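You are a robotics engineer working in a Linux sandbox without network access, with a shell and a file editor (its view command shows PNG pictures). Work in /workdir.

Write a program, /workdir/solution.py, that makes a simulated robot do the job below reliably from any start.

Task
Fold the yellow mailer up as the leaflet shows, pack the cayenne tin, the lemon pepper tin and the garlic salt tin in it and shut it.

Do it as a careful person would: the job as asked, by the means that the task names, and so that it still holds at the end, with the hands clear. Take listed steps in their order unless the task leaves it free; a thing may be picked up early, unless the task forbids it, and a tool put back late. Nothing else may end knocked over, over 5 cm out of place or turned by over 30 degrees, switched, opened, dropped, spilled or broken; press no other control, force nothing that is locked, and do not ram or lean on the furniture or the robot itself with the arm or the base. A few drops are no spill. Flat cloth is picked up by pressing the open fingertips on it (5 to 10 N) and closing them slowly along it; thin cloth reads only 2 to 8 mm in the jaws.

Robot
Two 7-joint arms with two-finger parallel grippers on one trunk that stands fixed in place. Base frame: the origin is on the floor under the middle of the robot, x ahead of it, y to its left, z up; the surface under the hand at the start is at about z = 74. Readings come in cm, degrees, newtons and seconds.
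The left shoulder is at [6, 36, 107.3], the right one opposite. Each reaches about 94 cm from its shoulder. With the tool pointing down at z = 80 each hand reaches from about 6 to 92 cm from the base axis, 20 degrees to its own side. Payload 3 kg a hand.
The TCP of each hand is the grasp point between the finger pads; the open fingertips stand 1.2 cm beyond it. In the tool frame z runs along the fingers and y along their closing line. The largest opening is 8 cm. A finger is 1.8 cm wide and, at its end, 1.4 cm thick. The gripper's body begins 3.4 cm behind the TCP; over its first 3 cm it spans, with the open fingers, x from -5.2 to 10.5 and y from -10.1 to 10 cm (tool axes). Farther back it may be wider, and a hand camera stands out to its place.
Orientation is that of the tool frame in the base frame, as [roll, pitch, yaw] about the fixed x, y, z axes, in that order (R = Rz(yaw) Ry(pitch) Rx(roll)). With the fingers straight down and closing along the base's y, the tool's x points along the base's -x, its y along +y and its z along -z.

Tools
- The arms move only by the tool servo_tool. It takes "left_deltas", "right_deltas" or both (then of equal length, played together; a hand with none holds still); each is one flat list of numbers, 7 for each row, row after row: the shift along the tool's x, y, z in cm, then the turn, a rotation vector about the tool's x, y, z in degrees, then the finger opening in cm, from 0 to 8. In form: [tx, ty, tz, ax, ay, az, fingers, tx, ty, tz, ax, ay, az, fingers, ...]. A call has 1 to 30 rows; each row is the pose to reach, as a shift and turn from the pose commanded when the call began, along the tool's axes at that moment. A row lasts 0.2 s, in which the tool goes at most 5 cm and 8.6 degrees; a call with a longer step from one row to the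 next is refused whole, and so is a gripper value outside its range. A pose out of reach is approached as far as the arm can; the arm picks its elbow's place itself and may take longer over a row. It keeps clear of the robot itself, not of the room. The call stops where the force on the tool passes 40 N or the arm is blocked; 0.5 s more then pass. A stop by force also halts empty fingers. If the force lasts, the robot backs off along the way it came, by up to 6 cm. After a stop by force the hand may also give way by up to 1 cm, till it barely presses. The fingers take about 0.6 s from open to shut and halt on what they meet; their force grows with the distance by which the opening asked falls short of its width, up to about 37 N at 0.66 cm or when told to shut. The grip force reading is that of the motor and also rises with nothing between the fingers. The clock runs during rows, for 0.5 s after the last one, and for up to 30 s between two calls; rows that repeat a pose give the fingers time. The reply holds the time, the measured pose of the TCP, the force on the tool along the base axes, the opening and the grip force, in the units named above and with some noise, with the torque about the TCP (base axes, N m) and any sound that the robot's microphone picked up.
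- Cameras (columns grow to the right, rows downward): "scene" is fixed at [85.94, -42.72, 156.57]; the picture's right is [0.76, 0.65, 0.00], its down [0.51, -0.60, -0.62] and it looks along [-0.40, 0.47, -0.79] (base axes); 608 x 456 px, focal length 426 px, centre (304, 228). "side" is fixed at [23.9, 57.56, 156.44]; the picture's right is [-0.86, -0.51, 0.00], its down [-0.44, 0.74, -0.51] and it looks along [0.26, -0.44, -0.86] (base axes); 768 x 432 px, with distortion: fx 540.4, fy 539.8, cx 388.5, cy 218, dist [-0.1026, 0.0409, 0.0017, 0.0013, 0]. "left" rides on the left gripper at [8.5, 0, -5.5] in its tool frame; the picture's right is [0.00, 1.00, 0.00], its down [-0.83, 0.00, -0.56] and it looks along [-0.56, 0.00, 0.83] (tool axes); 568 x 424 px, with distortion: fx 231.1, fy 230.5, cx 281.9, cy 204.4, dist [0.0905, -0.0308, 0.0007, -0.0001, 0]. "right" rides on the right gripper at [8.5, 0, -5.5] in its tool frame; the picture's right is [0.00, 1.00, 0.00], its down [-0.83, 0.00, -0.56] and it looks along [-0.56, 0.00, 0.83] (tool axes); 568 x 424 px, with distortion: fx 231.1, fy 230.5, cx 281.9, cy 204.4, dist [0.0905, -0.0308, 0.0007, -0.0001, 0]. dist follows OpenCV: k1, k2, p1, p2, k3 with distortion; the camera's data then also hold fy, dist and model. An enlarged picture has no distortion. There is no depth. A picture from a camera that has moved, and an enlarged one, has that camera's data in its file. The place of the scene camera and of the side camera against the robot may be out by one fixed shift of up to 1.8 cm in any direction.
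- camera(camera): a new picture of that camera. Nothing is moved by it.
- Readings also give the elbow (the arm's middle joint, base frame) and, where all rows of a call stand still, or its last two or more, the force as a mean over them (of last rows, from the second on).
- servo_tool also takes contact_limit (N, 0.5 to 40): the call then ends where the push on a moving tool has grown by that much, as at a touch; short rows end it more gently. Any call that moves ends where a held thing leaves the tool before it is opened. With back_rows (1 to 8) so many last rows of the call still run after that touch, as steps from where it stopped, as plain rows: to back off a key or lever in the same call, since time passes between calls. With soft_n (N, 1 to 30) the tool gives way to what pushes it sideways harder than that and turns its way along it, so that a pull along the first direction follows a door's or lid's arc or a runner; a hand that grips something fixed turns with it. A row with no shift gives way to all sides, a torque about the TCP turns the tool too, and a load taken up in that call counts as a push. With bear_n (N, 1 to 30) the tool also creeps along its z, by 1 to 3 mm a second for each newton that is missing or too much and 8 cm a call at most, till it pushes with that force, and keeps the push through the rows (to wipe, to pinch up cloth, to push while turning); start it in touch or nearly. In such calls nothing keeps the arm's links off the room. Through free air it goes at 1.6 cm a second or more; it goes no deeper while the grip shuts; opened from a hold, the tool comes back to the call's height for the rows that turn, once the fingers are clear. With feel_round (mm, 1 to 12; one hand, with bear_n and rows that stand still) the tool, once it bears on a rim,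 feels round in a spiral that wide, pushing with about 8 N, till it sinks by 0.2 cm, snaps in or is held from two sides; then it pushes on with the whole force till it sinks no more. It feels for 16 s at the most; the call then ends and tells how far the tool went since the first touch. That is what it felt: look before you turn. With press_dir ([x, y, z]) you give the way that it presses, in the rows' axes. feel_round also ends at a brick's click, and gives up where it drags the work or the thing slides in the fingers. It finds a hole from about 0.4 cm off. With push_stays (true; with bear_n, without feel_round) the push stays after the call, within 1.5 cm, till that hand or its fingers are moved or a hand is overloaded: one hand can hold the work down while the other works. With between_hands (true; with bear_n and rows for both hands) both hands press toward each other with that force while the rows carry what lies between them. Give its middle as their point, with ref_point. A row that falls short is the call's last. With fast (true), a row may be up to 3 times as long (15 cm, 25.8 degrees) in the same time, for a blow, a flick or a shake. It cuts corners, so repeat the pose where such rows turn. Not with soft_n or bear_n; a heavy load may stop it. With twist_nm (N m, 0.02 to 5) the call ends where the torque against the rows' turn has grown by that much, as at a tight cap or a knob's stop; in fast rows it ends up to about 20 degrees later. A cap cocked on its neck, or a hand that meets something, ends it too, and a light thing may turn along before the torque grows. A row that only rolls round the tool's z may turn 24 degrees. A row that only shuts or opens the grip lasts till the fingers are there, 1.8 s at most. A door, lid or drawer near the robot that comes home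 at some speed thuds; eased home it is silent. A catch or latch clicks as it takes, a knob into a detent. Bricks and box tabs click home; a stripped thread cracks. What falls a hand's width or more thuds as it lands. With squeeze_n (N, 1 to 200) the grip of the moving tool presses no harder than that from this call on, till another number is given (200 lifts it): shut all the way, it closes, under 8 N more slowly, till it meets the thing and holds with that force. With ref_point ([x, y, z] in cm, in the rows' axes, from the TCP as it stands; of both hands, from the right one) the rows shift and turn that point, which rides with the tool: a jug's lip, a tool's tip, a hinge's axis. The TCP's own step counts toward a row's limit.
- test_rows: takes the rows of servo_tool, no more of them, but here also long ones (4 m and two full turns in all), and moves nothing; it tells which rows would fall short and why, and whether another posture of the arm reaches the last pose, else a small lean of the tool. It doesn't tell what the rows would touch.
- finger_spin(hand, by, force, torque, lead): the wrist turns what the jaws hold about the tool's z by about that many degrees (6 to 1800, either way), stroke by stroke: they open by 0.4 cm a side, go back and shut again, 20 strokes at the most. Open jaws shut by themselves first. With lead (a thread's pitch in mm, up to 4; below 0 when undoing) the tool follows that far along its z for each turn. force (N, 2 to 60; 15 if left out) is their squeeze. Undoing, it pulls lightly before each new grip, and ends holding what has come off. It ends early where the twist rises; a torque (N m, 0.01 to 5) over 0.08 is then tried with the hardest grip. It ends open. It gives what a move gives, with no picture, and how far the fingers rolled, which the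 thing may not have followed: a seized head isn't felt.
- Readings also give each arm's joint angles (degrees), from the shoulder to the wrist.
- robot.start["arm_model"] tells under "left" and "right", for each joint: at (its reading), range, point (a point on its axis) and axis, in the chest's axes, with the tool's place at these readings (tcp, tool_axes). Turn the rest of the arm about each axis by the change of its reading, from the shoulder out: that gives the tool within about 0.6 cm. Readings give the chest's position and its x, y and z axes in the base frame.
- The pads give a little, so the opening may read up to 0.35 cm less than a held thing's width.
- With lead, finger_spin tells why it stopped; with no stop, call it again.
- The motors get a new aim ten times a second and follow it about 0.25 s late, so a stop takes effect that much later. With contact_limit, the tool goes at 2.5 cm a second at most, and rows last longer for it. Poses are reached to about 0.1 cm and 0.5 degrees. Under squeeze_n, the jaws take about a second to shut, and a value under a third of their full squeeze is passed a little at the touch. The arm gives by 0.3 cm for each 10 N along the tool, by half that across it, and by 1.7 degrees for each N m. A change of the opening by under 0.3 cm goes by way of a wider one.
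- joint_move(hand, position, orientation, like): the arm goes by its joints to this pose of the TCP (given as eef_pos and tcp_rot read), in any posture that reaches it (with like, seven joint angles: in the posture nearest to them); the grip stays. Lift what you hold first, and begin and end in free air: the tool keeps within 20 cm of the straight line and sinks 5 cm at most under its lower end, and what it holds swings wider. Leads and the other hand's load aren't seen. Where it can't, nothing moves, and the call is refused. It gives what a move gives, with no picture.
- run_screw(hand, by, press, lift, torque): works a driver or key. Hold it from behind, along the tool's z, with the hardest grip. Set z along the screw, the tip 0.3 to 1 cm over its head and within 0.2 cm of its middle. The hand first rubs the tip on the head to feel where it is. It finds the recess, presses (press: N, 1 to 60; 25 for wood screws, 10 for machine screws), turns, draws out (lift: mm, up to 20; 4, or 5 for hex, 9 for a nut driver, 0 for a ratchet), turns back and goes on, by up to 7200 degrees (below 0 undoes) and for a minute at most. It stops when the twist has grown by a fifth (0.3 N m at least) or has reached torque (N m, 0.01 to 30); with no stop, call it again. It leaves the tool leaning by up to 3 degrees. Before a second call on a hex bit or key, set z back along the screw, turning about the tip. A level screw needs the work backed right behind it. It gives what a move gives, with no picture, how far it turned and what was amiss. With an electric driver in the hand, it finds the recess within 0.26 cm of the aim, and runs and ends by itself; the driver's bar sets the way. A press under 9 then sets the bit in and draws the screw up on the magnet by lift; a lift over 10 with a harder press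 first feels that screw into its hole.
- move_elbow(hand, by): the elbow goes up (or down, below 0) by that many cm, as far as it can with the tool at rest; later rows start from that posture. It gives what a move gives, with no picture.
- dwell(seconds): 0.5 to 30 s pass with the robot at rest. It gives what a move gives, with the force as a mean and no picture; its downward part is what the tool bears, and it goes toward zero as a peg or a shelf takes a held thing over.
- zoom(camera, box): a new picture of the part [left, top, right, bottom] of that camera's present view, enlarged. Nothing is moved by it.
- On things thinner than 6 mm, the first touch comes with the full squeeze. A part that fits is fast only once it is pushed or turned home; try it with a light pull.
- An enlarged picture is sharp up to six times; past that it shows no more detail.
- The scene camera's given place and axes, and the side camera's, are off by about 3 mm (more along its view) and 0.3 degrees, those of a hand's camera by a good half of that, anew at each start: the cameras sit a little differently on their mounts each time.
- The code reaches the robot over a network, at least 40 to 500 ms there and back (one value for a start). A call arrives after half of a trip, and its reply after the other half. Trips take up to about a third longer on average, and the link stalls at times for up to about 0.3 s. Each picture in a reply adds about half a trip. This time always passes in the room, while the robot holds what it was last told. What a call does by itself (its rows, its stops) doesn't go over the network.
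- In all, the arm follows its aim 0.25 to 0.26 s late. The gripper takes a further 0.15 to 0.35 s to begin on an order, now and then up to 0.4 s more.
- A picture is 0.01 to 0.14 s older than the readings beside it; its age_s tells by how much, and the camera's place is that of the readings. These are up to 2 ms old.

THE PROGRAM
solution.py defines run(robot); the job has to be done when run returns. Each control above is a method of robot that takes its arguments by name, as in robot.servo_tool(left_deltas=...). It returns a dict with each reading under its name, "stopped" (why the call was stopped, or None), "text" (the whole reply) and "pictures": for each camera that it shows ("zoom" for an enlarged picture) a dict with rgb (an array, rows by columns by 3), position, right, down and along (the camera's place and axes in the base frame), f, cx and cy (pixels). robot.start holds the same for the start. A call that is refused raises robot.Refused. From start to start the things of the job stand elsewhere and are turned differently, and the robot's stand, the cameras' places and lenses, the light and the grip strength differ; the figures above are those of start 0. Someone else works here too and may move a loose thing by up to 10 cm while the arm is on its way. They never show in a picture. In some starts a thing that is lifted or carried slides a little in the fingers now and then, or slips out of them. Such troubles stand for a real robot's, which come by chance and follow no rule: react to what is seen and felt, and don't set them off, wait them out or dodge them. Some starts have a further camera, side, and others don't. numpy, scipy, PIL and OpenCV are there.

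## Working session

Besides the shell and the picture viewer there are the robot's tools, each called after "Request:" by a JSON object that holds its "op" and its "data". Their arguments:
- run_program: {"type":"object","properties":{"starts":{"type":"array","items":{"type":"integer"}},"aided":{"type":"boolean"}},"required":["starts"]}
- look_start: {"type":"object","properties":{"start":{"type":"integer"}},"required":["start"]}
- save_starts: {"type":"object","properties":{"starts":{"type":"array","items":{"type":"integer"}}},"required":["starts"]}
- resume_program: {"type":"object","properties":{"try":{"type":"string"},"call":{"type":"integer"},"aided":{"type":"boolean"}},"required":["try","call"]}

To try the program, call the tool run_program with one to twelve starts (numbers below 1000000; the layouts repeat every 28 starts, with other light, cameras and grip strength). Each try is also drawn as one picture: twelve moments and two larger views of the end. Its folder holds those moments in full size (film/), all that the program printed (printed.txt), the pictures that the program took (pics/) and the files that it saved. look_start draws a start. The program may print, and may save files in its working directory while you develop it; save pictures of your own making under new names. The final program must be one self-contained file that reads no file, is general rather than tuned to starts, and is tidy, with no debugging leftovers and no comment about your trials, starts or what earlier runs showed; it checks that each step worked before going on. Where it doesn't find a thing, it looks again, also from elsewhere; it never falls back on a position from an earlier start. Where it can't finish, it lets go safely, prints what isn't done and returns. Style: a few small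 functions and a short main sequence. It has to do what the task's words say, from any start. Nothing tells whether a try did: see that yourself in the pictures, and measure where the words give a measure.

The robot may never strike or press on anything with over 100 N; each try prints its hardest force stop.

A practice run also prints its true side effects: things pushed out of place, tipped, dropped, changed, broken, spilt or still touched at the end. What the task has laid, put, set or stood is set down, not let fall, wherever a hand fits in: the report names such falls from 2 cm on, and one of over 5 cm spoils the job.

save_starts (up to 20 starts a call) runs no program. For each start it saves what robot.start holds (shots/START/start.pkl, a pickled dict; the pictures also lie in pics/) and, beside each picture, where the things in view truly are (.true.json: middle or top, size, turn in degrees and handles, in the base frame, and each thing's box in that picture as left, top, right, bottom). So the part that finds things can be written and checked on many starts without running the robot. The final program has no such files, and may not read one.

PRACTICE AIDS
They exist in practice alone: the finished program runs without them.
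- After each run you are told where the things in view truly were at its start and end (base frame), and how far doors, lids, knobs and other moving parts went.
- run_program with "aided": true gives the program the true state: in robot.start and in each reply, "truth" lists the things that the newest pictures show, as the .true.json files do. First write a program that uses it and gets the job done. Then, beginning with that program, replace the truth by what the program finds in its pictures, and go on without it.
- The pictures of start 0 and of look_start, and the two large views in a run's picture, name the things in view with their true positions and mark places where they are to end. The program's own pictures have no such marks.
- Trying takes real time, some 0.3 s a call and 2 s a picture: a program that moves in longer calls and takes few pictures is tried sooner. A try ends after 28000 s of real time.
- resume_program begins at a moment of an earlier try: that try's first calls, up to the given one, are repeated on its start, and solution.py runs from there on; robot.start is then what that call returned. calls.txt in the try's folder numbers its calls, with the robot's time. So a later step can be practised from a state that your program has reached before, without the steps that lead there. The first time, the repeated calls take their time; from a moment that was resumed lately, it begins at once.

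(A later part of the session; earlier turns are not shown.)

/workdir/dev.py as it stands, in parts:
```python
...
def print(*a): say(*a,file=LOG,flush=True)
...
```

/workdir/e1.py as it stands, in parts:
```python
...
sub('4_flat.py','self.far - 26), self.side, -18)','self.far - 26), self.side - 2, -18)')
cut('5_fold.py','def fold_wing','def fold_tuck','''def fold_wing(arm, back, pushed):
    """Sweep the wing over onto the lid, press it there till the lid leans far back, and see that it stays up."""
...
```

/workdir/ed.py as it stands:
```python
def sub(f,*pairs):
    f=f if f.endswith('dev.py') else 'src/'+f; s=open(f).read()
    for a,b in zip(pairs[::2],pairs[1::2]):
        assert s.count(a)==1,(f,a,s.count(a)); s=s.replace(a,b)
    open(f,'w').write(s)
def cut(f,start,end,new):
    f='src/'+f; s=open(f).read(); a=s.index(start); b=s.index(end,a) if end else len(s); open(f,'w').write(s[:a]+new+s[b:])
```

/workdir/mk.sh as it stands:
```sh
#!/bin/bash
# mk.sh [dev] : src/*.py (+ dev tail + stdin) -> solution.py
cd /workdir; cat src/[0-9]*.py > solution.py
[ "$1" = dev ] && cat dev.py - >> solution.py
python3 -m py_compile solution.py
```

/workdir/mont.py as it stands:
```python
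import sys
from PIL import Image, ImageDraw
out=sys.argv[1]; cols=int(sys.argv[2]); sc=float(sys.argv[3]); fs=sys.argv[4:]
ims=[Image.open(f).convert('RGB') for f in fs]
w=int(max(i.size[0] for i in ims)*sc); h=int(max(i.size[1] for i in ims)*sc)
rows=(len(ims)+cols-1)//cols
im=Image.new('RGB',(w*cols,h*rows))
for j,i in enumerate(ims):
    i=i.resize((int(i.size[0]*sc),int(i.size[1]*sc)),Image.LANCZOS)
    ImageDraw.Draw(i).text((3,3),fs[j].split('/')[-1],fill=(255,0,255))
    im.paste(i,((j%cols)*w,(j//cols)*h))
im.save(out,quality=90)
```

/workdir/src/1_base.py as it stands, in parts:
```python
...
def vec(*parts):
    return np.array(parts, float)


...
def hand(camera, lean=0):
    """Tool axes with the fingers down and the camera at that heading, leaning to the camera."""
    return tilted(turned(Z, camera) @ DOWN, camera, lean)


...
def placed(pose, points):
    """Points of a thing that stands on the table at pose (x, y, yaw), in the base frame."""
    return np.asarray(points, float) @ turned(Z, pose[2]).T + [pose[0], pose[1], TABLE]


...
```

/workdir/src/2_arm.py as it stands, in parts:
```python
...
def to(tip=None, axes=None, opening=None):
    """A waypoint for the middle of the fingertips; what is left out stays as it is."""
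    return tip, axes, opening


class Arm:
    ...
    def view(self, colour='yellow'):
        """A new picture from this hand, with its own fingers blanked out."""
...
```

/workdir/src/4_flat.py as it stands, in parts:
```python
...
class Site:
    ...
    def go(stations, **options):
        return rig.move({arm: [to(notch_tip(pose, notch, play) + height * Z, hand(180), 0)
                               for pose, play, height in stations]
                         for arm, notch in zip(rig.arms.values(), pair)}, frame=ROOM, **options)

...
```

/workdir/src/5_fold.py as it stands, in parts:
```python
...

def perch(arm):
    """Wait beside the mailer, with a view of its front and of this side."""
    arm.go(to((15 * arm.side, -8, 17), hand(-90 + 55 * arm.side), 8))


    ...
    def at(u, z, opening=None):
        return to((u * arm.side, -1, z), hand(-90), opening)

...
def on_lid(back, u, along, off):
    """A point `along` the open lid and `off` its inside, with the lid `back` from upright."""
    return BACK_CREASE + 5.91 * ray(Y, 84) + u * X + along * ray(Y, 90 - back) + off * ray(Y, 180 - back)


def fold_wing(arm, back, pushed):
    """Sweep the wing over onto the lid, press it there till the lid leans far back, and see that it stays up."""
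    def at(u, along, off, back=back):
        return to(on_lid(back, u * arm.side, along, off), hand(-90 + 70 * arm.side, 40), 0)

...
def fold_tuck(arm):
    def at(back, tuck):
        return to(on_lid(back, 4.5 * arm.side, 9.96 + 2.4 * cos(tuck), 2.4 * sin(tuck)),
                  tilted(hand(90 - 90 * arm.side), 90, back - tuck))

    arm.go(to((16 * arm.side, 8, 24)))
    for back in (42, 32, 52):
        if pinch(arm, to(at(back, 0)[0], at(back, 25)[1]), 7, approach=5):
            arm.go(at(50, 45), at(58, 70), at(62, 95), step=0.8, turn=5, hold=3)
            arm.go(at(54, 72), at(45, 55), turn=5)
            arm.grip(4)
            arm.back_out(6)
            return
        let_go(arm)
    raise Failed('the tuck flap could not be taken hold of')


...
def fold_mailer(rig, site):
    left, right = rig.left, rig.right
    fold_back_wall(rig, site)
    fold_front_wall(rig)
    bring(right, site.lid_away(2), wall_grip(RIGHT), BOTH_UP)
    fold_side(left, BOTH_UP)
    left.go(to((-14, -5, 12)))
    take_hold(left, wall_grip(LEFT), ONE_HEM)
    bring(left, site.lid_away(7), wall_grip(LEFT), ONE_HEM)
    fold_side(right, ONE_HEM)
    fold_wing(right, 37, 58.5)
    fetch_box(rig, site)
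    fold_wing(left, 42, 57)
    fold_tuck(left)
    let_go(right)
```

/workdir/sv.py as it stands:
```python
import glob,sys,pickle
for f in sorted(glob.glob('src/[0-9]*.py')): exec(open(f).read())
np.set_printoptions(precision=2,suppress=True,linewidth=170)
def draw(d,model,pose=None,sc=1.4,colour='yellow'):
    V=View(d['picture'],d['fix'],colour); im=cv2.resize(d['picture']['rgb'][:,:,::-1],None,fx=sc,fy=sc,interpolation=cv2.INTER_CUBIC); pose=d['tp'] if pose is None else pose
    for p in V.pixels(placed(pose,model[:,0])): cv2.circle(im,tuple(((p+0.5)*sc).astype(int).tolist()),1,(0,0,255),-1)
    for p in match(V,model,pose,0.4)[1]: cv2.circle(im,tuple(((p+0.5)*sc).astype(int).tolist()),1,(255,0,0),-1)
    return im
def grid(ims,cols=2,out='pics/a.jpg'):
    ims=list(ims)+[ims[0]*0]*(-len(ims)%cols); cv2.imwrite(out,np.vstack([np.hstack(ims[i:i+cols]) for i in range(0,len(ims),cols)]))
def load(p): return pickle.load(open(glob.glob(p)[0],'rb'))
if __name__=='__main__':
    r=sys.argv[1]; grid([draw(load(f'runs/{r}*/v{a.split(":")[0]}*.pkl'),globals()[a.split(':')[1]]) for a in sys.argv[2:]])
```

View /workdir/pics/a.jpg

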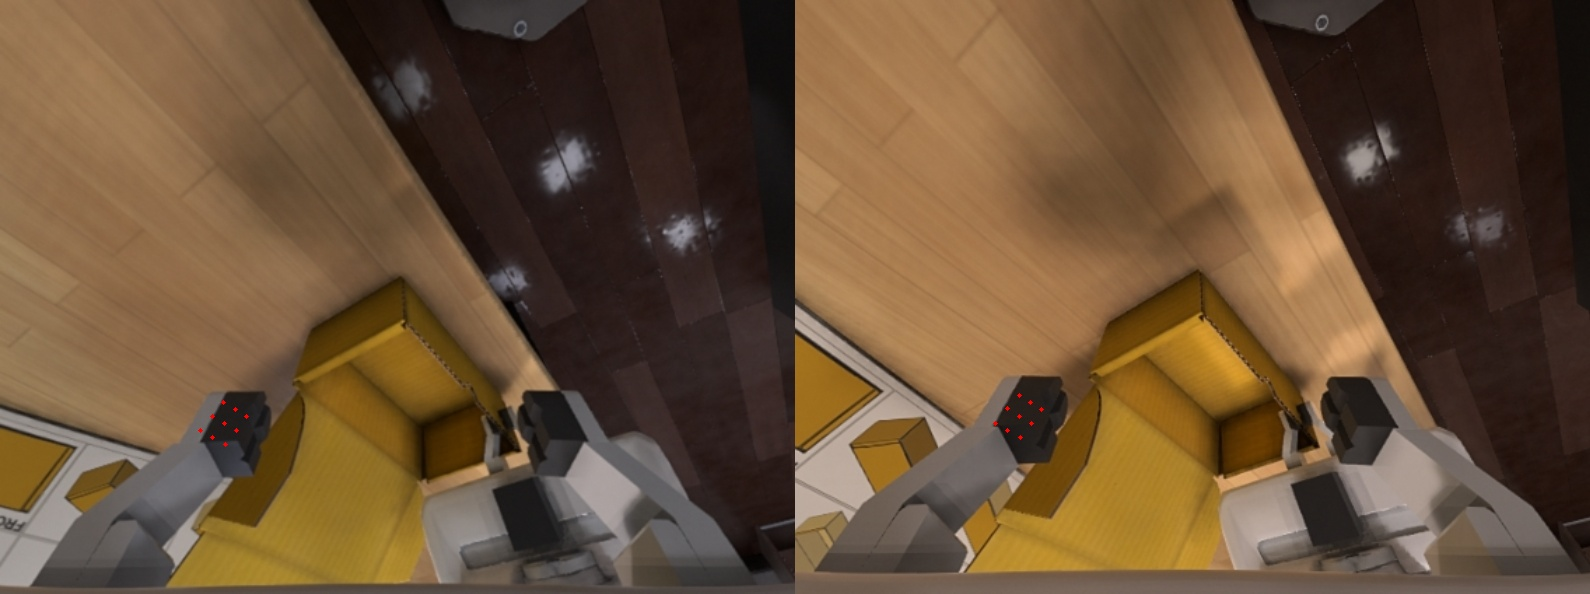

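```bash
cd /workdir && cat > e2.py <<'E'
from ed import *
sub('5_fold.py','''        perch(arm)
        if arm.view().at(placed(arm.rig.pose, flat)).mean() < 0:
''','''        arm.go(to((15 * arm.side, 6, 21), hand(-90 + 55 * arm.side)))
        if arm.view().at(placed(arm.rig.pose, flat)).mean() < 0.3:
''','''    fold_wing(right, 37, 58.5)
''','''    fold_wing(right, 37, 58.5)
    perch(right)
''','''    arm.go(to((16 * arm.side, 8, 24)))
''','''    arm.go(to((16 * arm.side, 8, 24)))
''')
E
python3 e2.py; ./mk.sh dev < full.txt; cat > t4.py <<'E'
from sv import *
# where would the points fall?
for side in (1,-1):
    axes=hand(-90+55*side); tip=vec(15*side,6,21); cam=tip+axes@[8.5,0,-6.7]
    R=axes@np.array([(0,1,0),(-.83,0,-.56),(-.56,0,.83)]).T
    for p in [on_lid(37,u*side,a,0) for u in (11,13) for a in (3.5,5.5)]+[tip]:
        q=(p-cam)@R; print((q[:2]/q[2]*231+[282,204]).round(),(cam+(p-cam)*cam[2]/(cam[2]-p[2])).round(1),end='; ')
    print()
E
python3 t4.py
```

```text
[290. 205.] [ 5.9 11.   0. ]; [280. 220.] [ 4.4 13.9  0. ]; [278. 191.] [ 8.8 11.   0. ]; [267. 206.] [ 7.6 13.9  0. ]; [282. 278.] [-6.8 21.3  0. ]; 
[274. 205.] [-5.9 11.   0. ]; [284. 220.] [-4.4 13.9  0. ]; [286. 191.] [-8.8 11.   0. ]; [297. 206.] [-7.6 13.9  0. ]; [282. 278.] [ 6.8 21.3  0. ]; 
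```

Request:
{"op": "run_program", "data": {"starts": [62,66,40,53,74,47,29,45], "aided": true}}

```text
start 62: the program ran to its end; ended at 727 s after 373 calls; force stops 0; side effects: none; picture: runs/098_start62/film.png
truly, at the start (base frame, cm): yellow mailer middle [52.0, 25.1, 74.1], turned -64.0 degrees; cayenne tin middle [86.7, -9.2, 75.6], turned 148.0 degrees; yellow mailer inside top [52.3, 25.2, 74.3], turned -64.0 degrees; lemon pepper tin middle [81.8, -16.1, 75.6], turned 143.0 degrees; garlic salt tin middle [76.9, -23.1, 75.6], turned 149.0 degrees; yellow mailer back wall middle [59.3, 28.6, 74.1], turned to -0.0 degrees (shut 90.0, open 0.0); yellow mailer lid middle [66.4, 32.0, 74.1], turned to -0.0 degrees (shut 90.0, open 0.0); yellow mailer left back ear middle [54.0, 39.1, 74.1], turned to 0.0 degrees (shut 90.0, open 0.0); yellow mailer left lid wing middle [61.7, 41.8, 74.1], turned to 0.0 degrees (shut 90.0, open 0.0); yellow mailer right back ear middle [64.2, 17.9, 74.1], turned to 0.0 degrees (shut 90.0, open 0.0); yellow mailer tuck flap middle [73.2, 35.3, 74.1], turned to -0.0 degrees (shut 90.0, open 0.0); yellow mailer right lid wing middle [71.2, 22.3, 74.1], turned to 0.0 degrees (shut 90.0, open 0.0); yellow mailer left outer wall middle [46.4, 36.6, 74.1], turned to -0.0 degrees (shut 90.0, open 0.0); yellow mailer left wall top middle [45.0, 39.6, 74.1], turned to -0.0 degrees (shut 90.0, open 0.0); yellow mailer right outer wall middle [57.5, 13.5, 74.1], turned to -0.0 degrees (shut 90.0, open 0.0); yellow mailer front wall middle [44.7, 21.6, 74.1], turned to 0.0 degrees (shut 90.0, open 0.0)
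truly, at the end (base frame, cm): yellow mailer middle [50.0, 21.7, 74.1], turned -90.0 degrees; cayenne tin middle [50.3, 16.4, 75.1], turned -180.0 degrees; yellow mailer inside top [50.4, 21.7, 74.3], turned -90.0 degrees; lemon pepper tin middle [50.6, 27.0, 75.1], turned 180.0 degrees; garlic salt tin middle [50.4, 21.6, 75.1], turned 179.0 degrees; yellow mailer right wall top middle [50.0, 12.1, 80.1], turned to 90.2 degrees (shut 90.0, open 0.0); yellow mailer left wall top middle [50.0, 31.2, 80.1], turned to 86.4 degrees (shut 90.0, open 0.0); yellow mailer right front ear middle [46.7, 12.2, 77.2], turned to 89.4 degrees (shut 90.0, open 0.0); yellow mailer right outer wall middle [50.0, 11.8, 77.1], turned to 89.5 degrees (shut 90.0, open 0.0); yellow mailer right lid wing middle [50.1, 13.1, 77.7], turned to 92.9 degrees (shut 90.0, open 0.0); yellow mailer right inner wall middle [50.0, 12.5, 77.2], turned to 89.1 degrees (shut 90.0, open 0.0); yellow mailer left front ear middle [46.7, 31.2, 77.2], turned to 89.4 degrees (shut 90.0, open 0.0); yellow mailer right back ear middle [52.8, 12.1, 76.9], turned to 89.4 degrees (shut 90.0, open 0.0); yellow mailer left outer wall middle [50.0, 31.5, 77.1], turned to 89.5 degrees (shut 90.0, open 0.0); yellow mailer left inner wall middle [50.0, 30.8, 77.2], turned to 92.9 degrees (shut 90.0, open 0.0); yellow mailer left lid wing middle [50.1, 30.4, 77.7], turned to 90.2 degrees (shut 90.0, open 0.0)
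truly, parts that move: yellow mailer back wall turns from 90 (shut) to 0 (open) degrees: -0 at the start, -0.1 to 144.7 on the way, 91.3 at the end; yellow mailer lid turns from 90 (shut) to 0 (open) degrees: -0 at the start, -56.2 to 91.3 on the way, 91.3 at the end; yellow mailer left back ear turns from 90 (shut) to 0 (open) degrees: 0 at the start, -23.1 to 142.9 on the way, 89.5 at the end; yellow mailer left lid wing turns from 90 (shut) to 0 (open) degrees: 0 at the start, -1.5 to 163.5 on the way, 90.2 at the end; yellow mailer right back ear turns from 90 (shut) to 0 (open) degrees: 0 at the start, -23.1 to 143.7 on the way, 89.4 at the end; yellow mailer tuck flap turns from 90 (shut) to 0 (open) degrees: -0 at the start, -1 to 115.6 on the way, 88.1 at the end; yellow mailer right lid wing turns from 90 (shut) to 0 (open) degrees: 0 at the start, 0 to 172 on the way, 92.9 at the end; yellow mailer left outer wall turns from 90 (shut) to 0 (open) degrees: -0 at the start, -0.9 to 90.4 on the way, 89.5 at the end
DONE 724.8
elbow (-37.05, 'overlook') raised 10

start 66: the program ran to its end; ended at 623 s after 315 calls; force stops 1, the hardest at 40 N; side effects: none; picture: runs/098_start66/film.png
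truly, at the start (base frame, cm): yellow mailer middle [48.5, 20.6, 74.1], turned -105.0 degrees; cayenne tin middle [71.1, -7.5, 75.6], turned 161.0 degrees; yellow mailer inside top [48.9, 20.5, 74.3], turned -105.0 degrees; lemon pepper tin middle [67.9, -15.4, 75.6], turned 156.0 degrees; garlic salt tin middle [64.6, -23.2, 75.6], turned 162.0 degrees; yellow mailer front wall middle [40.7, 22.6, 74.1], turned to 0.0 degrees (shut 90.0, open 0.0); yellow mailer left front ear middle [43.8, 34.0, 74.1], turned to -0.0 degrees (shut 90.0, open 0.0); yellow mailer left outer wall middle [51.8, 33.0, 74.1], turned to -0.0 degrees (shut 90.0, open 0.0); yellow mailer left wall top middle [52.6, 36.1, 74.1], turned to -0.0 degrees (shut 90.0, open 0.0); yellow mailer back wall middle [56.3, 18.5, 74.1], turned to -0.0 degrees (shut 90.0, open 0.0); yellow mailer left back ear middle [59.2, 29.9, 74.1], turned to 0.0 degrees (shut 90.0, open 0.0); yellow mailer right front ear middle [37.8, 11.2, 74.1], turned to -0.0 degrees (shut 90.0, open 0.0); yellow mailer left inner wall middle [53.4, 39.2, 74.1], turned to -0.0 degrees (shut 90.0, open 0.0); yellow mailer right outer wall middle [45.2, 8.2, 74.1], turned to -0.0 degrees (shut 90.0, open 0.0); yellow mailer right back ear middle [53.2, 7.2, 74.1], turned to 0.0 degrees (shut 90.0, open 0.0); yellow mailer right wall top middle [44.4, 5.0, 74.1], turned to -0.0 degrees (shut 90.0, open 0.0)
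truly, at the end (base frame, cm): yellow mailer middle [49.9, 22.2, 74.1], turned -90.0 degrees; cayenne tin middle [50.5, 16.9, 75.1], turned 179.0 degrees; yellow mailer inside top [50.3, 22.2, 74.3], turned -90.0 degrees; lemon pepper tin middle [50.5, 27.4, 75.1], turned 180.0 degrees; garlic salt tin middle [50.5, 22.0, 75.1], turned 180.0 degrees; yellow mailer right wall top middle [50.0, 12.6, 80.1], turned to 88.8 degrees (shut 90.0, open 0.0); yellow mailer left wall top middle [49.9, 31.7, 80.1], turned to 86.0 degrees (shut 90.0, open 0.0); yellow mailer right front ear middle [46.7, 12.6, 77.2], turned to 89.5 degrees (shut 90.0, open 0.0); yellow mailer left front ear middle [46.7, 31.7, 77.2], turned to 89.4 degrees (shut 90.0, open 0.0); yellow mailer right outer wall middle [50.0, 12.3, 77.1], turned to 89.5 degrees (shut 90.0, open 0.0); yellow mailer right lid wing middle [50.0, 13.5, 77.7], turned to 90.5 degrees (shut 90.0, open 0.0); yellow mailer right inner wall middle [50.0, 13.0, 77.2], turned to 90.5 degrees (shut 90.0, open 0.0); yellow mailer left outer wall middle [49.9, 32.0, 77.1], turned to 89.5 degrees (shut 90.0, open 0.0); yellow mailer left lid wing middle [50.0, 30.8, 77.7], turned to 90.7 degrees (shut 90.0, open 0.0); yellow mailer left inner wall middle [49.9, 31.3, 77.2], turned to 93.2 degrees (shut 90.0, open 0.0); yellow mailer right back ear middle [52.8, 12.7, 76.9], turned to 89.4 degrees (shut 90.0, open 0.0)
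truly, parts that move: yellow mailer front wall turns from 90 (shut) to 0 (open) degrees: 0 at the start, 0 to 96.3 on the way, 83.5 at the end; yellow mailer left front ear turns from 90 (shut) to 0 (open) degrees: -0 at the start, -0 to 169.3 on the way, 89.4 at the end; yellow mailer left outer wall turns from 90 (shut) to 0 (open) degrees: -0 at the start, -0 to 90.5 on the way, 89.5 at the end; yellow mailer left wall top turns from 90 (shut) to 0 (open) degrees: -0 at the start, -0 to 91.8 on the way, 86 at the end; yellow mailer back wall turns from 90 (shut) to 0 (open) degrees: -0 at the start, -0 to 144.8 on the way, 91.3 at the end; yellow mailer left back ear turns from 90 (shut) to 0 (open) degrees: 0 at the start, -23.3 to 146.8 on the way, 89.5 at the end; yellow mailer right front ear turns from 90 (shut) to 0 (open) degrees: -0 at the start, -0 to 172 on the way, 89.5 at the end; yellow mailer left inner wall turns from 90 (shut) to 0 (open) degrees: -0 at the start, -0 to 109.6 on the way, 93.2 at the end
DONE 622.1
elbow (-35.44, 'overlook') raised 7

start 40: the program ran to its end; ended at 628 s after 319 calls; force stops 0; side effects: none; picture: runs/098_start40/film.png
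truly, at the start (base frame, cm): yellow mailer middle [50.3, 18.9, 74.1], turned -89.0 degrees; cayenne tin middle [80.7, -22.1, 75.6], turned 90.0 degrees; yellow mailer inside top [50.7, 18.9, 74.3], turned -89.0 degrees; lemon pepper tin middle [72.2, -21.7, 75.6], turned 85.0 degrees; garlic salt tin middle [63.7, -21.2, 75.6], turned 91.0 degrees; yellow mailer front wall middle [42.3, 18.7, 74.1], turned to 0.0 degrees (shut 90.0, open 0.0); yellow mailer left outer wall middle [50.1, 31.7, 74.1], turned to -0.0 degrees (shut 90.0, open 0.0); yellow mailer left front ear middle [42.2, 30.5, 74.1], turned to -0.0 degrees (shut 90.0, open 0.0); yellow mailer back wall middle [58.5, 19.0, 74.1], turned to -0.0 degrees (shut 90.0, open 0.0); yellow mailer left wall top middle [50.1, 35.0, 74.1], turned to -0.0 degrees (shut 90.0, open 0.0); yellow mailer left back ear middle [58.1, 30.8, 74.1], turned to 0.0 degrees (shut 90.0, open 0.0); yellow mailer right front ear middle [42.6, 7.0, 74.1], turned to -0.0 degrees (shut 90.0, open 0.0); yellow mailer right outer wall middle [50.6, 6.1, 74.1], turned to -0.0 degrees (shut 90.0, open 0.0); yellow mailer left inner wall middle [50.0, 38.2, 74.1], turned to -0.0 degrees (shut 90.0, open 0.0); yellow mailer right back ear middle [58.5, 7.3, 74.1], turned to 0.0 degrees (shut 90.0, open 0.0); yellow mailer lid middle [66.4, 19.2, 74.1], turned to -0.0 degrees (shut 90.0, open 0.0)
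truly, at the end (base frame, cm): yellow mailer middle [50.0, 21.7, 74.1], turned -89.0 degrees; cayenne tin middle [50.6, 16.4, 75.1], turned 0.0 degrees; yellow mailer inside top [50.4, 21.7, 74.3], turned -89.0 degrees; lemon pepper tin middle [50.3, 27.0, 75.1], turned 3.0 degrees; garlic salt tin middle [50.4, 21.7, 75.1], turned 1.0 degrees; yellow mailer right wall top middle [50.1, 12.2, 80.0], turned to 91.6 degrees (shut 90.0, open 0.0); yellow mailer left wall top middle [49.9, 31.3, 80.1], turned to 86.3 degrees (shut 90.0, open 0.0); yellow mailer right front ear middle [46.9, 12.2, 77.2], turned to 89.4 degrees (shut 90.0, open 0.0); yellow mailer right outer wall middle [50.1, 11.9, 77.1], turned to 89.5 degrees (shut 90.0, open 0.0); yellow mailer left front ear middle [46.7, 31.2, 77.2], turned to 89.4 degrees (shut 90.0, open 0.0); yellow mailer right lid wing middle [50.2, 13.0, 77.8], turned to 89.1 degrees (shut 90.0, open 0.0); yellow mailer right inner wall middle [50.1, 12.6, 77.2], turned to 87.7 degrees (shut 90.0, open 0.0); yellow mailer left outer wall middle [49.9, 31.6, 77.1], turned to 89.5 degrees (shut 90.0, open 0.0); yellow mailer right back ear middle [53.0, 12.3, 76.9], turned to 89.4 degrees (shut 90.0, open 0.0); yellow mailer left lid wing middle [50.0, 30.4, 77.8], turned to 91.6 degrees (shut 90.0, open 0.0); yellow mailer left inner wall middle [49.9, 30.9, 77.2], turned to 93.0 degrees (shut 90.0, open 0.0)
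truly, parts that move: yellow mailer front wall turns from 90 (shut) to 0 (open) degrees: 0 at the start, 0 to 95.4 on the way, 84.1 at the end; yellow mailer left outer wall turns from 90 (shut) to 0 (open) degrees: -0 at the start, -0.9 to 90.4 on the way, 89.5 at the end; yellow mailer left front ear turns from 90 (shut) to 0 (open) degrees: -0 at the start, -0 to 172 on the way, 89.4 at the end; yellow mailer back wall turns from 90 (shut) to 0 (open) degrees: -0 at the start, -0.8 to 144.6 on the way, 91.3 at the end; yellow mailer left wall top turns from 90 (shut) to 0 (open) degrees: -0 at the start, -0.1 to 90.5 on the way, 86.3 at the end; yellow mailer left back ear turns from 90 (shut) to 0 (open) degrees: 0 at the start, -22.8 to 142.6 on the way, 89.5 at the end; yellow mailer right front ear turns from 90 (shut) to 0 (open) degrees: -0 at the start, -0 to 170.6 on the way, 89.4 at the end; yellow mailer right outer wall turns from 90 (shut) to 0 (open) degrees: -0 at the start, -0 to 90.6 on the way, 89.5 at the end
DONE 627.2
elbow (-35.65, 'overlook') raised 6

start 53: the program ran to its end; ended at 655 s after 318 calls; force stops 0; side effects: none; picture: runs/098_start53/film.png
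truly, at the start (base frame, cm): yellow mailer middle [46.4, 14.6, 74.1], turned 26.0 degrees; cayenne tin middle [61.2, -24.6, 75.6], turned 12.0 degrees; yellow mailer inside top [46.2, 15.0, 74.3], turned 26.0 degrees; lemon pepper tin middle [59.9, -16.2, 75.6], turned 7.0 degrees; garlic salt tin middle [58.6, -7.8, 75.6], turned 13.0 degrees; yellow mailer right outer wall middle [57.9, 20.2, 74.1], turned to -0.0 degrees (shut 90.0, open 0.0); yellow mailer right wall top middle [60.8, 21.6, 74.1], turned to -0.0 degrees (shut 90.0, open 0.0); yellow mailer right back ear middle [53.5, 26.9, 74.1], turned to 0.0 degrees (shut 90.0, open 0.0); yellow mailer right front ear middle [60.4, 12.6, 74.1], turned to -0.0 degrees (shut 90.0, open 0.0); yellow mailer right inner wall middle [63.7, 23.0, 74.1], turned to -0.0 degrees (shut 90.0, open 0.0); yellow mailer back wall middle [42.8, 21.9, 74.1], turned to -0.0 degrees (shut 90.0, open 0.0); yellow mailer front wall middle [49.9, 7.3, 74.1], turned to 0.0 degrees (shut 90.0, open 0.0); small teal board middle [59.9, -16.2, 74.4], turned 9.0 degrees; yellow mailer leaflet middle [79.1, 22.8, 87.3], turned -93.0 degrees; yellow mailer right lid wing middle [49.1, 33.8, 74.1], turned to 0.0 degrees (shut 90.0, open 0.0); yellow mailer lid middle [39.4, 29.0, 74.1], turned to -0.0 degrees (shut 90.0, open 0.0)
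truly, at the end (base frame, cm): yellow mailer middle [49.3, 21.8, 74.1], turned -90.0 degrees; cayenne tin middle [49.8, 16.3, 75.1], turned 1.0 degrees; lemon pepper tin middle [49.6, 27.1, 75.1], turned 1.0 degrees; garlic salt tin middle [49.6, 21.7, 75.1], turned 0.0 degrees; yellow mailer right wall top middle [49.3, 12.3, 80.1], turned to 90.4 degrees (shut 90.0, open 0.0); yellow mailer left wall top middle [49.3, 31.3, 80.1], turned to 86.2 degrees (shut 90.0, open 0.0); yellow mailer left front ear middle [46.1, 31.3, 77.2], turned to 89.4 degrees (shut 90.0, open 0.0); yellow mailer right front ear middle [46.1, 12.3, 77.2], turned to 89.4 degrees (shut 90.0, open 0.0); yellow mailer right outer wall middle [49.3, 12.0, 77.1], turned to 89.5 degrees (shut 90.0, open 0.0); yellow mailer right lid wing middle [49.4, 13.1, 77.7], turned to 88.9 degrees (shut 90.0, open 0.0); yellow mailer left outer wall middle [49.3, 31.7, 77.1], turned to 89.5 degrees (shut 90.0, open 0.0); yellow mailer right inner wall middle [49.3, 12.7, 77.2], turned to 88.9 degrees (shut 90.0, open 0.0); yellow mailer left lid wing middle [49.4, 30.5, 77.8], turned to 91.4 degrees (shut 90.0, open 0.0); yellow mailer left inner wall middle [49.3, 31.0, 77.2], turned to 93.1 degrees (shut 90.0, open 0.0); yellow mailer right back ear middle [52.1, 12.3, 76.9], turned to 89.4 degrees (shut 90.0, open 0.0); yellow mailer left back ear middle [52.1, 31.3, 76.9], turned to 89.5 degrees (shut 90.0, open 0.0)
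truly, parts that move: yellow mailer right outer wall turns from 90 (shut) to 0 (open) degrees: -0 at the start, -0 to 90.7 on the way, 89.5 at the end; yellow mailer right wall top turns from 90 (shut) to 0 (open) degrees: -0 at the start, -0 to 92.5 on the way, 90.4 at the end; yellow mailer right back ear turns from 90 (shut) to 0 (open) degrees: 0 at the start, -25.3 to 142.6 on the way, 89.4 at the end; yellow mailer right front ear turns from 90 (shut) to 0 (open) degrees: -0 at the start, -0 to 170.1 on the way, 89.4 at the end; yellow mailer right inner wall turns from 90 (shut) to 0 (open) degrees: -0 at the start, -0 to 110.4 on the way, 88.9 at the end; yellow mailer back wall turns from 90 (shut) to 0 (open) degrees: -0 at the start, -0 to 145.5 on the way, 91.3 at the end; yellow mailer front wall turns from 90 (shut) to 0 (open) degrees: 0 at the start, 0 to 95.4 on the way, 83.7 at the end; yellow mailer right lid wing turns from 90 (shut) to 0 (open) degrees: 0 at the start, 0 to 160.3 on the way, 88.9 at the end
DONE 652.9
elbow (-37.89, 'overlook') raised 7

start 74: the program ran to its end; ended at 633 s after 323 calls; force stops 0; side effects: none; picture: runs/098_start74/film.png
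truly, at the start (base frame, cm): yellow mailer middle [54.1, 3.0, 74.2], turned -62.0 degrees; cayenne tin middle [51.1, -36.7, 75.7], turned -3.0 degrees; yellow mailer inside top [54.4, 3.2, 74.3], turned -62.0 degrees; lemon pepper tin middle [52.0, -28.3, 75.7], turned -8.0 degrees; garlic salt tin middle [52.9, -19.8, 75.7], turned -2.0 degrees; yellow mailer front wall middle [46.9, -0.8, 74.2], turned to 0.0 degrees (shut 90.0, open 0.0); yellow mailer left front ear middle [41.5, 9.6, 74.2], turned to 0.0 degrees (shut 90.0, open 0.0); yellow mailer left outer wall middle [48.1, 14.3, 74.2], turned to -0.0 degrees (shut 90.0, open 0.0); yellow mailer left wall top middle [46.5, 17.2, 74.2], turned to -0.0 degrees (shut 90.0, open 0.0); small teal board middle [52.0, -28.3, 74.4], turned -6.0 degrees; yellow mailer back wall middle [61.2, 6.8, 74.2], turned to -0.0 degrees (shut 90.0, open 0.0); yellow mailer left back ear middle [55.6, 17.1, 74.2], turned to -0.0 degrees (shut 90.0, open 0.0); yellow mailer left inner wall middle [45.0, 20.0, 74.2], turned to -0.0 degrees (shut 90.0, open 0.0); yellow mailer right front ear middle [52.6, -11.1, 74.2], turned to -0.0 degrees (shut 90.0, open 0.0); yellow mailer right outer wall middle [60.1, -8.3, 74.2], turned to -0.0 degrees (shut 90.0, open 0.0); yellow mailer right back ear middle [66.6, -3.6, 74.2], turned to -0.0 degrees (shut 90.0, open 0.0)
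truly, at the end (base frame, cm): yellow mailer middle [50.1, 21.1, 74.1], turned -90.0 degrees; cayenne tin middle [50.5, 15.8, 75.1], turned 0.0 degrees; yellow mailer inside top [50.5, 21.1, 74.3], turned -90.0 degrees; lemon pepper tin middle [50.8, 26.4, 75.1], turned 0.0 degrees; garlic salt tin middle [50.7, 21.0, 75.1], turned 0.0 degrees; yellow mailer right wall top middle [50.1, 11.6, 80.0], turned to 94.2 degrees (shut 90.0, open 0.0); yellow mailer left wall top middle [50.1, 30.6, 80.1], turned to 86.2 degrees (shut 90.0, open 0.0); yellow mailer right front ear middle [46.9, 11.6, 77.1], turned to 89.4 degrees (shut 90.0, open 0.0); yellow mailer right outer wall middle [50.1, 11.2, 77.1], turned to 89.5 degrees (shut 90.0, open 0.0); yellow mailer right lid wing middle [50.2, 12.3, 77.7], turned to 88.9 degrees (shut 90.0, open 0.0); yellow mailer left front ear middle [47.0, 30.6, 77.1], turned to 89.4 degrees (shut 90.0, open 0.0); yellow mailer right inner wall middle [50.1, 11.9, 77.1], turned to 85.1 degrees (shut 90.0, open 0.0); yellow mailer left outer wall middle [50.1, 30.9, 77.1], turned to 89.5 degrees (shut 90.0, open 0.0); yellow mailer right back ear middle [52.9, 11.6, 76.9], turned to 89.5 degrees (shut 90.0, open 0.0); yellow mailer left inner wall middle [50.1, 30.2, 77.2], turned to 93.1 degrees (shut 90.0, open 0.0); yellow mailer left lid wing middle [50.2, 29.7, 77.7], turned to 93.2 degrees (shut 90.0, open 0.0)
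truly, parts that move: yellow mailer front wall turns from 90 (shut) to 0 (open) degrees: 0 at the start, 0 to 96.7 on the way, 84.9 at the end; yellow mailer left front ear turns from 90 (shut) to 0 (open) degrees: 0 at the start, 0 to 167.4 on the way, 89.4 at the end; yellow mailer left outer wall turns from 90 (shut) to 0 (open) degrees: -0 at the start, -0.2 to 90.6 on the way, 89.5 at the end; yellow mailer left wall top turns from 90 (shut) to 0 (open) degrees: -0 at the start, -0.1 to 88.4 on the way, 86.2 at the end; yellow mailer back wall turns from 90 (shut) to 0 (open) degrees: -0 at the start, -0 to 145.2 on the way, 91.3 at the end; yellow mailer left back ear turns from 90 (shut) to 0 (open) degrees: -0 at the start, -24.5 to 142.7 on the way, 89.5 at the end; yellow mailer left inner wall turns from 90 (shut) to 0 (open) degrees: -0 at the start, -0 to 110.1 on the way, 93.1 at the end; yellow mailer right front ear turns from 90 (shut) to 0 (open) degrees: -0 at the start, -0 to 172 on the way, 89.4 at the end
DONE 631.1
elbow (-35.63, 'overlook') raised 9

start 47: the program ran to its end; ended at 648 s after 320 calls; force stops 0; side effects: none; picture: runs/098_start47/film.png
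truly, at the start (base frame, cm): yellow mailer middle [36.8, 10.3, 74.1], turned -103.0 degrees; cayenne tin middle [70.5, -13.0, 75.6], turned 100.0 degrees; yellow mailer inside top [37.2, 10.2, 74.3], turned -103.0 degrees; lemon pepper tin middle [62.1, -14.0, 75.6], turned 95.0 degrees; garlic salt tin middle [53.6, -15.0, 75.6], turned 101.0 degrees; yellow mailer leaflet middle [77.4, 22.7, 87.3], turned -101.0 degrees; yellow mailer left lid wing middle [54.9, 17.3, 74.1], turned to 0.0 degrees (shut 90.0, open 0.0); yellow mailer left back ear middle [47.2, 20.0, 74.1], turned to 0.0 degrees (shut 90.0, open 0.0); yellow mailer lid middle [52.5, 6.7, 74.1], turned to -0.0 degrees (shut 90.0, open 0.0); yellow mailer tuck flap middle [59.9, 5.1, 74.1], turned to -0.0 degrees (shut 90.0, open 0.0); yellow mailer left wall top middle [40.4, 26.0, 74.1], turned to -0.0 degrees (shut 90.0, open 0.0); yellow mailer left inner wall middle [41.1, 29.1, 74.1], turned to -0.0 degrees (shut 90.0, open 0.0); yellow mailer left outer wall middle [39.7, 22.8, 74.1], turned to -0.0 degrees (shut 90.0, open 0.0); yellow mailer back wall middle [44.8, 8.5, 74.1], turned to -0.0 degrees (shut 90.0, open 0.0); small teal board middle [62.1, -14.0, 74.4], turned 97.0 degrees; yellow mailer right lid wing middle [50.1, -3.9, 74.1], turned to 0.0 degrees (shut 90.0, open 0.0)
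truly, at the end (base frame, cm): yellow mailer middle [45.6, 22.0, 74.1], turned -90.0 degrees; cayenne tin middle [45.9, 16.7, 75.1], turned -1.0 degrees; yellow mailer inside top [46.0, 22.0, 74.3], turned -90.0 degrees; lemon pepper tin middle [46.1, 27.2, 75.1], turned 0.0 degrees; garlic salt tin middle [46.1, 22.2, 75.1], turned 0.0 degrees; yellow mailer right wall top middle [45.6, 12.5, 80.0], turned to 93.3 degrees (shut 90.0, open 0.0); yellow mailer left wall top middle [45.6, 31.6, 80.1], turned to 86.9 degrees (shut 90.0, open 0.0); yellow mailer right front ear middle [42.4, 12.5, 77.2], turned to 89.4 degrees (shut 90.0, open 0.0); yellow mailer right outer wall middle [45.6, 12.2, 77.1], turned to 89.6 degrees (shut 90.0, open 0.0); yellow mailer right lid wing middle [45.7, 13.3, 77.7], turned to 89.0 degrees (shut 90.0, open 0.0); yellow mailer left front ear middle [42.4, 31.6, 77.2], turned to 89.4 degrees (shut 90.0, open 0.0); yellow mailer right inner wall middle [45.6, 12.9, 77.1], turned to 86.0 degrees (shut 90.0, open 0.0); yellow mailer left outer wall middle [45.6, 31.9, 77.1], turned to 89.5 degrees (shut 90.0, open 0.0); yellow mailer right back ear middle [48.4, 12.5, 76.9], turned to 89.5 degrees (shut 90.0, open 0.0); yellow mailer left inner wall middle [45.6, 31.2, 77.2], turned to 92.4 degrees (shut 90.0, open 0.0); yellow mailer left lid wing middle [45.7, 30.7, 77.7], turned to 90.8 degrees (shut 90.0, open 0.0)
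truly, parts that move: yellow mailer left lid wing turns from 90 (shut) to 0 (open) degrees: 0 at the start, -1.5 to 166.7 on the way, 90.8 at the end; yellow mailer left back ear turns from 90 (shut) to 0 (open) degrees: 0 at the start, -19.9 to 144.8 on the way, 89.5 at the end; yellow mailer lid turns from 90 (shut) to 0 (open) degrees: -0 at the start, -56.6 to 91.4 on the way, 91.3 at the end; yellow mailer tuck flap turns from 90 (shut) to 0 (open) degrees: -0 at the start, -0.4 to 112.4 on the way, 88.2 at the end; yellow mailer left wall top turns from 90 (shut) to 0 (open) degrees: -0 at the start, -0 to 90.8 on the way, 86.9 at the end; yellow mailer left inner wall turns from 90 (shut) to 0 (open) degrees: -0 at the start, -0 to 110.2 on the way, 92.4 at the end; yellow mailer left outer wall turns from 90 (shut) to 0 (open) degrees: -0 at the start, -0 to 90.3 on the way, 89.5 at the end; yellow mailer back wall turns from 90 (shut) to 0 (open) degrees: -0 at the start, -0 to 143.5 on the way, 91.3 at the end
DONE 646.8
elbow (-35.55, 'overlook') raised 5

start 29: the program ran to its end; ended at 718 s after 335 calls; force stops 0; side effects: none; picture: runs/098_start29/film.png
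truly, at the start (base frame, cm): yellow mailer middle [50.5, 23.8, 74.1], turned -121.0 degrees; cayenne tin middle [75.1, -13.7, 75.6], turned 105.0 degrees; yellow mailer inside top [50.8, 23.6, 74.3], turned -121.0 degrees; lemon pepper tin middle [66.8, -15.5, 75.6], turned 100.0 degrees; garlic salt tin middle [58.5, -17.3, 75.6], turned 106.0 degrees; yellow mailer left back ear middle [63.4, 29.8, 74.1], turned to 0.0 degrees (shut 90.0, open 0.0); yellow mailer back wall middle [57.5, 19.6, 74.1], turned to -0.0 degrees (shut 90.0, open 0.0); yellow mailer left outer wall middle [57.1, 34.8, 74.1], turned to -0.0 degrees (shut 90.0, open 0.0); yellow mailer left wall top middle [58.8, 37.6, 74.1], turned to -0.0 degrees (shut 90.0, open 0.0); yellow mailer left lid wing middle [69.9, 24.8, 74.1], turned to 0.0 degrees (shut 90.0, open 0.0); yellow mailer lid middle [64.3, 15.5, 74.1], turned to -0.0 degrees (shut 90.0, open 0.0); yellow mailer left front ear middle [49.7, 37.9, 74.1], turned to -0.0 degrees (shut 90.0, open 0.0); yellow mailer left inner wall middle [60.4, 40.3, 74.1], turned to -0.0 degrees (shut 90.0, open 0.0); yellow mailer front wall middle [43.6, 27.9, 74.1], turned to 0.0 degrees (shut 90.0, open 0.0); small teal board middle [66.8, -15.5, 74.4], turned 102.0 degrees; yellow mailer right back ear middle [51.3, 9.6, 74.1], turned to 0.0 degrees (shut 90.0, open 0.0)
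truly, at the end (base frame, cm): yellow mailer middle [49.9, 21.4, 74.1], turned -90.0 degrees; cayenne tin middle [50.2, 16.2, 75.1], turned 0.0 degrees; yellow mailer inside top [50.3, 21.4, 74.3], turned -90.0 degrees; lemon pepper tin middle [50.3, 26.7, 75.1], turned -1.0 degrees; garlic salt tin middle [50.3, 21.5, 75.1], turned 0.0 degrees; yellow mailer right wall top middle [50.0, 11.9, 80.0], turned to 93.0 degrees (shut 90.0, open 0.0); yellow mailer left wall top middle [49.9, 30.9, 80.1], turned to 85.5 degrees (shut 90.0, open 0.0); yellow mailer right front ear middle [46.8, 11.9, 77.2], turned to 89.4 degrees (shut 90.0, open 0.0); yellow mailer right outer wall middle [50.0, 11.6, 77.1], turned to 89.5 degrees (shut 90.0, open 0.0); yellow mailer right lid wing middle [50.1, 12.8, 77.7], turned to 92.2 degrees (shut 90.0, open 0.0); yellow mailer right inner wall middle [50.0, 12.3, 77.1], turned to 86.3 degrees (shut 90.0, open 0.0); yellow mailer left front ear middle [46.7, 30.9, 77.2], turned to 89.4 degrees (shut 90.0, open 0.0); yellow mailer right back ear middle [52.8, 11.9, 76.9], turned to 89.4 degrees (shut 90.0, open 0.0); yellow mailer left outer wall middle [49.9, 31.3, 77.1], turned to 89.5 degrees (shut 90.0, open 0.0); yellow mailer left inner wall middle [49.9, 30.6, 77.2], turned to 93.8 degrees (shut 90.0, open 0.0); yellow mailer left lid wing middle [50.0, 30.0, 77.7], turned to 92.3 degrees (shut 90.0, open 0.0)
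truly, parts that move: yellow mailer left back ear turns from 90 (shut) to 0 (open) degrees: 0 at the start, -18.5 to 144.6 on the way, 89.5 at the end; yellow mailer back wall turns from 90 (shut) to 0 (open) degrees: -0 at the start, -0 to 143 on the way, 91.3 at the end; yellow mailer left outer wall turns from 90 (shut) to 0 (open) degrees: -0 at the start, -0 to 90.3 on the way, 89.5 at the end; yellow mailer left wall top turns from 90 (shut) to 0 (open) degrees: -0 at the start, -0 to 89.6 on the way, 85.5 at the end; yellow mailer left lid wing turns from 90 (shut) to 0 (open) degrees: 0 at the start, -1.5 to 168.6 on the way, 92.3 at the end; yellow mailer lid turns from 90 (shut) to 0 (open) degrees: -0 at the start, -56.5 to 91.4 on the way, 91.3 at the end; yellow mailer left front ear turns from 90 (shut) to 0 (open) degrees: -0 at the start, -0 to 169.9 on the way, 89.4 at the end; yellow mailer left inner wall turns from 90 (shut) to 0 (open) degrees: -0 at the start, -0 to 110.3 on the way, 93.8 at the end
DONE 715.4
elbow (-35.98, 'overlook') raised 7

start 45: the program ran to its end; ended at 614 s after 322 calls; force stops 0; side effects: none; picture: runs/098_start45/film.png
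truly, at the start (base frame, cm): yellow mailer middle [60.5, 14.9, 74.1], turned 81.0 degrees; cayenne tin middle [81.9, -23.7, 75.6], turned 83.0 degrees; yellow mailer inside top [60.2, 15.0, 74.3], turned 81.0 degrees; lemon pepper tin middle [73.5, -22.3, 75.6], turned 78.0 degrees; garlic salt tin middle [65.1, -20.9, 75.6], turned 84.0 degrees; yellow mailer right outer wall middle [62.6, 27.5, 74.1], turned to -0.0 degrees (shut 90.0, open 0.0); yellow mailer right back ear middle [54.6, 27.8, 74.1], turned to 0.0 degrees (shut 90.0, open 0.0); yellow mailer right wall top middle [63.2, 30.8, 74.1], turned to -0.0 degrees (shut 90.0, open 0.0); yellow mailer right inner wall middle [63.7, 33.9, 74.1], turned to -0.0 degrees (shut 90.0, open 0.0); yellow mailer left inner wall middle [57.4, -4.1, 74.1], turned to -0.0 degrees (shut 90.0, open 0.0); yellow mailer right front ear middle [70.3, 25.2, 74.1], turned to -0.0 degrees (shut 90.0, open 0.0); small teal board middle [73.5, -22.3, 74.4], turned 80.0 degrees; yellow mailer back wall middle [52.5, 16.2, 74.1], turned to -0.0 degrees (shut 90.0, open 0.0); yellow mailer right lid wing middle [46.5, 28.3, 74.1], turned to 0.0 degrees (shut 90.0, open 0.0); yellow mailer left wall top middle [57.9, -1.0, 74.1], turned to -0.0 degrees (shut 90.0, open 0.0); yellow mailer front wall middle [68.5, 13.6, 74.1], turned to 0.0 degrees (shut 90.0, open 0.0)
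truly, at the end (base frame, cm): yellow mailer middle [49.8, 21.7, 74.1], turned -87.0 degrees; cayenne tin middle [50.3, 16.5, 75.1], turned 2.0 degrees; yellow mailer inside top [50.2, 21.7, 74.3], turned -87.0 degrees; lemon pepper tin middle [50.1, 26.8, 75.1], turned 3.0 degrees; garlic salt tin middle [50.6, 21.3, 75.9], turned 2.0 degrees; yellow mailer right wall top middle [50.3, 12.2, 80.0], turned to 92.0 degrees (shut 90.0, open 0.0); yellow mailer left wall top middle [49.3, 31.2, 80.1], turned to 86.6 degrees (shut 90.0, open 0.0); yellow mailer right front ear middle [47.1, 12.0, 77.2], turned to 89.5 degrees (shut 90.0, open 0.0); yellow mailer right outer wall middle [50.3, 11.8, 77.1], turned to 89.5 degrees (shut 90.0, open 0.0); yellow mailer left front ear middle [46.1, 31.0, 77.2], turned to 89.4 degrees (shut 90.0, open 0.0); yellow mailer right lid wing middle [50.3, 13.0, 77.7], turned to 91.3 degrees (shut 90.0, open 0.0); yellow mailer right inner wall middle [50.3, 12.5, 77.2], turned to 87.3 degrees (shut 90.0, open 0.0); yellow mailer left outer wall middle [49.3, 31.5, 77.1], turned to 89.5 degrees (shut 90.0, open 0.0); yellow mailer left inner wall middle [49.3, 30.8, 77.2], turned to 92.7 degrees (shut 90.0, open 0.0); yellow mailer left lid wing middle [49.4, 30.2, 77.7], turned to 93.4 degrees (shut 90.0, open 0.0); yellow mailer right back ear middle [53.1, 12.3, 76.9], turned to 89.4 degrees (shut 90.0, open 0.0)
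truly, parts that move: yellow mailer right outer wall turns from 90 (shut) to 0 (open) degrees: -0 at the start, -0 to 90.6 on the way, 89.5 at the end; yellow mailer right back ear turns from 90 (shut) to 0 (open) degrees: 0 at the start, -23.5 to 142.4 on the way, 89.4 at the end; yellow mailer right wall top turns from 90 (shut) to 0 (open) degrees: -0 at the start, -0 to 92.4 on the way, 92 at the end; yellow mailer right inner wall turns from 90 (shut) to 0 (open) degrees: -0 at the start, -0 to 110.5 on the way, 87.3 at the end; yellow mailer left inner wall turns from 90 (shut) to 0 (open) degrees: -0 at the start, -0 to 110.5 on the way, 92.7 at the end; yellow mailer right front ear turns from 90 (shut) to 0 (open) degrees: -0 at the start, -0 to 170.8 on the way, 89.5 at the end; yellow mailer back wall turns from 90 (shut) to 0 (open) degrees: -0 at the start, -0 to 144.9 on the way, 91.3 at the end; yellow mailer right lid wing turns from 90 (shut) to 0 (open) degrees: 0 at the start, 0 to 172 on the way, 91.3 at the end
DONE 613.1
elbow (-39.36, 'overlook') raised 4
```

```bash
cd /workdir; for s in 40 74 45 29; do echo == $s; sed -n '/hold_down/,$p' runs/098_start$s/log.txt | cut -c1-135 | grep -v "watch_box" | tail -12; done; grep -h "set_nearer\|pick_tin t" runs/098_start62/log.txt | cut -c1-120; grep -h "stow_tin" runs/098_start45/log.txt | cut -c1-110; python3 mont.py pics/a.jpg 4 0.6 $(for s in 62 40 74 45; do ls runs/098_start$s/pics/*zoom.png | tail -1; done)
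```

```text
== 40
[277] hold_down:1137 R[17.01 -0.3  14.96] M[ 50.2  22.3 -89.3] 
[279] hold_down:1139 R[14.4  -0.34 11.08] 
[282] hold_down:1141 R[ 9.31 -0.36  8.88] 
[285] hold_down:1143 R[ 9.37 -0.49  7.35] 
[286] hold_down:1144 R[ 9.21 -0.45  7.04] F[ 4.3 -3.5 23. ] 
[288] hold_down t=572   
[289] swing_lid:1158 L[-3.26 14.51 12.22] 
[290] swing_lid:1159 L[-2.9  -0.49 11.92] F[0.1 2.5 0.6] l=46 lwt=87 rwt=91
[291] swing_lid:1160 L[ 0.97  0.27 10.85] F[0.  2.9 0.5] bw=91
[291] swing_lid t=586   
[307] tuck_in t=612  l=90 tf=89 
[317] is_shut t=627 True  
== 74
[279] hold_down:1137 R[16.96 -0.32 14.93] M[ 50.2  21.6 -89.9] 
[281] hold_down:1139 R[14.39 -0.32 11.01] 
[285] hold_down:1141 R[ 9.31 -0.31  8.97] 
[289] hold_down:1143 R[ 9.36 -0.33  7.38] 
[290] hold_down:1144 R[ 9.2  -0.33  7.03] F[ 3.9 -3.6 21.8] 
[292] hold_down t=573   
[293] swing_lid:1158 L[-2.96 14.28 12.42] 
[294] swing_lid:1159 L[-3.   -0.48 12.03] F[-0.2  2.7  0.6] l=45 riw=85 rwt=94
[295] swing_lid:1160 L[ 0.97  0.22 10.93] bw=91
[295] swing_lid t=588   
[311] tuck_in t=615  l=91 tf=89 
[321] is_shut t=631 True  
== 45
[280] hold_down:1137 R[16.97 -0.26 15.05] 
[282] hold_down:1139 R[14.43 -0.21 11.25] 
[285] hold_down:1141 R[9.33 0.02 9.12] d[-0.05  0.31  0.03] 
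[288] hold_down:1143 R[ 9.32 -0.15  7.57] 
[289] hold_down:1144 R[ 9.22 -0.11  7.04] F[ 3.2 -3.3 23.3] 
[291] hold_down t=559   
[292] swing_lid:1158 L[-3.15 14.29 12.48] 
[293] swing_lid:1159 L[-3.02 -0.5  12.  ] bw=91 l=45 riw=88 rwt=92
[294] swing_lid:1160 L[ 1.05  0.21 10.94] 
[294] swing_lid t=573   
[310] tuck_in t=596  l=91 lwt=87 tf=89 
[320] is_shut t=613 True  
== 29
[294] hold_down:1139 R[14.31 -0.3  11.08] 
[297] hold_down:1141 R[ 9.45 -0.33  9.03] 
[300] hold_down:1143 R[ 9.44 -0.33  7.52] 
[301] hold_down:1144 R[ 9.3  -0.3   7.04] F[ 2.6 -2.7 19.9] 
[303] hold_down t=653   
[304] swing_lid:1158 L[-3.09 14.25 12.27] 
[305] swing_lid:1159 L[-3.   -0.39 11.97] bw=91 l=45 lwt=86 riw=87
[306] swing_lid:1160 L[ 1.01  0.21 10.84] F[-0.3  2.3  1.8] fw=84
[306] swing_lid t=669   
[313] tuck_in:1181 L[ 0.98 -1.5   9.35] F[ 0.3 -2.   2.7] g5.1 l=50 tf=109 stopped in row 2 (left hand): the held thing left the tool; 
[323] tuck_in t=698  l=91 tf=88 
[333] is_shut t=715 True  
[234] set_nearer:1036 R[22.98 -2.97  0.93] g4.89 M[ 50.2  22.1 -90. ]  stopped in row 6 (right hand): the force on the t
[234] set_nearer t=520   
[234] pick_tin t=520 False  c[23.1 -3.1  0.8]/-121/0
[248] pick_tin t=540 True  c[23.2 -3.1  4.8]/-121/0
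[274] set_nearer t=578   
[274] pick_tin t=578 False  l[23.2 -3.   0.9]/-127/0
[288] pick_tin t=598 True  l[23.2 -3.2  4.7]/-127/0
[311] pick_tin t=629 True  g[45.3 26.8  4.9]/-121/0
[222] stow_tin t=474 True  c[5.  0.2 1.1]/88/0
[246] stow_tin t=504 True  c[5.1 0.2 1.1]/89/0 l[-5.2  0.5  1.1]/90/0
[268] stow_tin:1098 R[-0.19  0.58  2.57] g4.82 M[ 49.9  22.3 -87.3]  stopped in row 9 (right hand): the force 
[269] stow_tin:1098 R[0.42 0.34 2.58] g4.82  stopped in row 8 (right hand): the force on the tool changed by a
[270] stow_tin:1098 R[-0.35  0.29  2.59] g4.82  stopped in row 8 (right hand): the force on the tool changed b
[271] stow_tin:1098 R[0.09 0.44 2.57] g4.82  stopped in row 8 (right hand): the force on the tool changed by a
[273] stow_tin t=541 True  c[5.2 0.2 1.1]/89/0 l[-5.1  0.6  1.1]/90/0 g[0.4 0.7 2. ]/89/21
```

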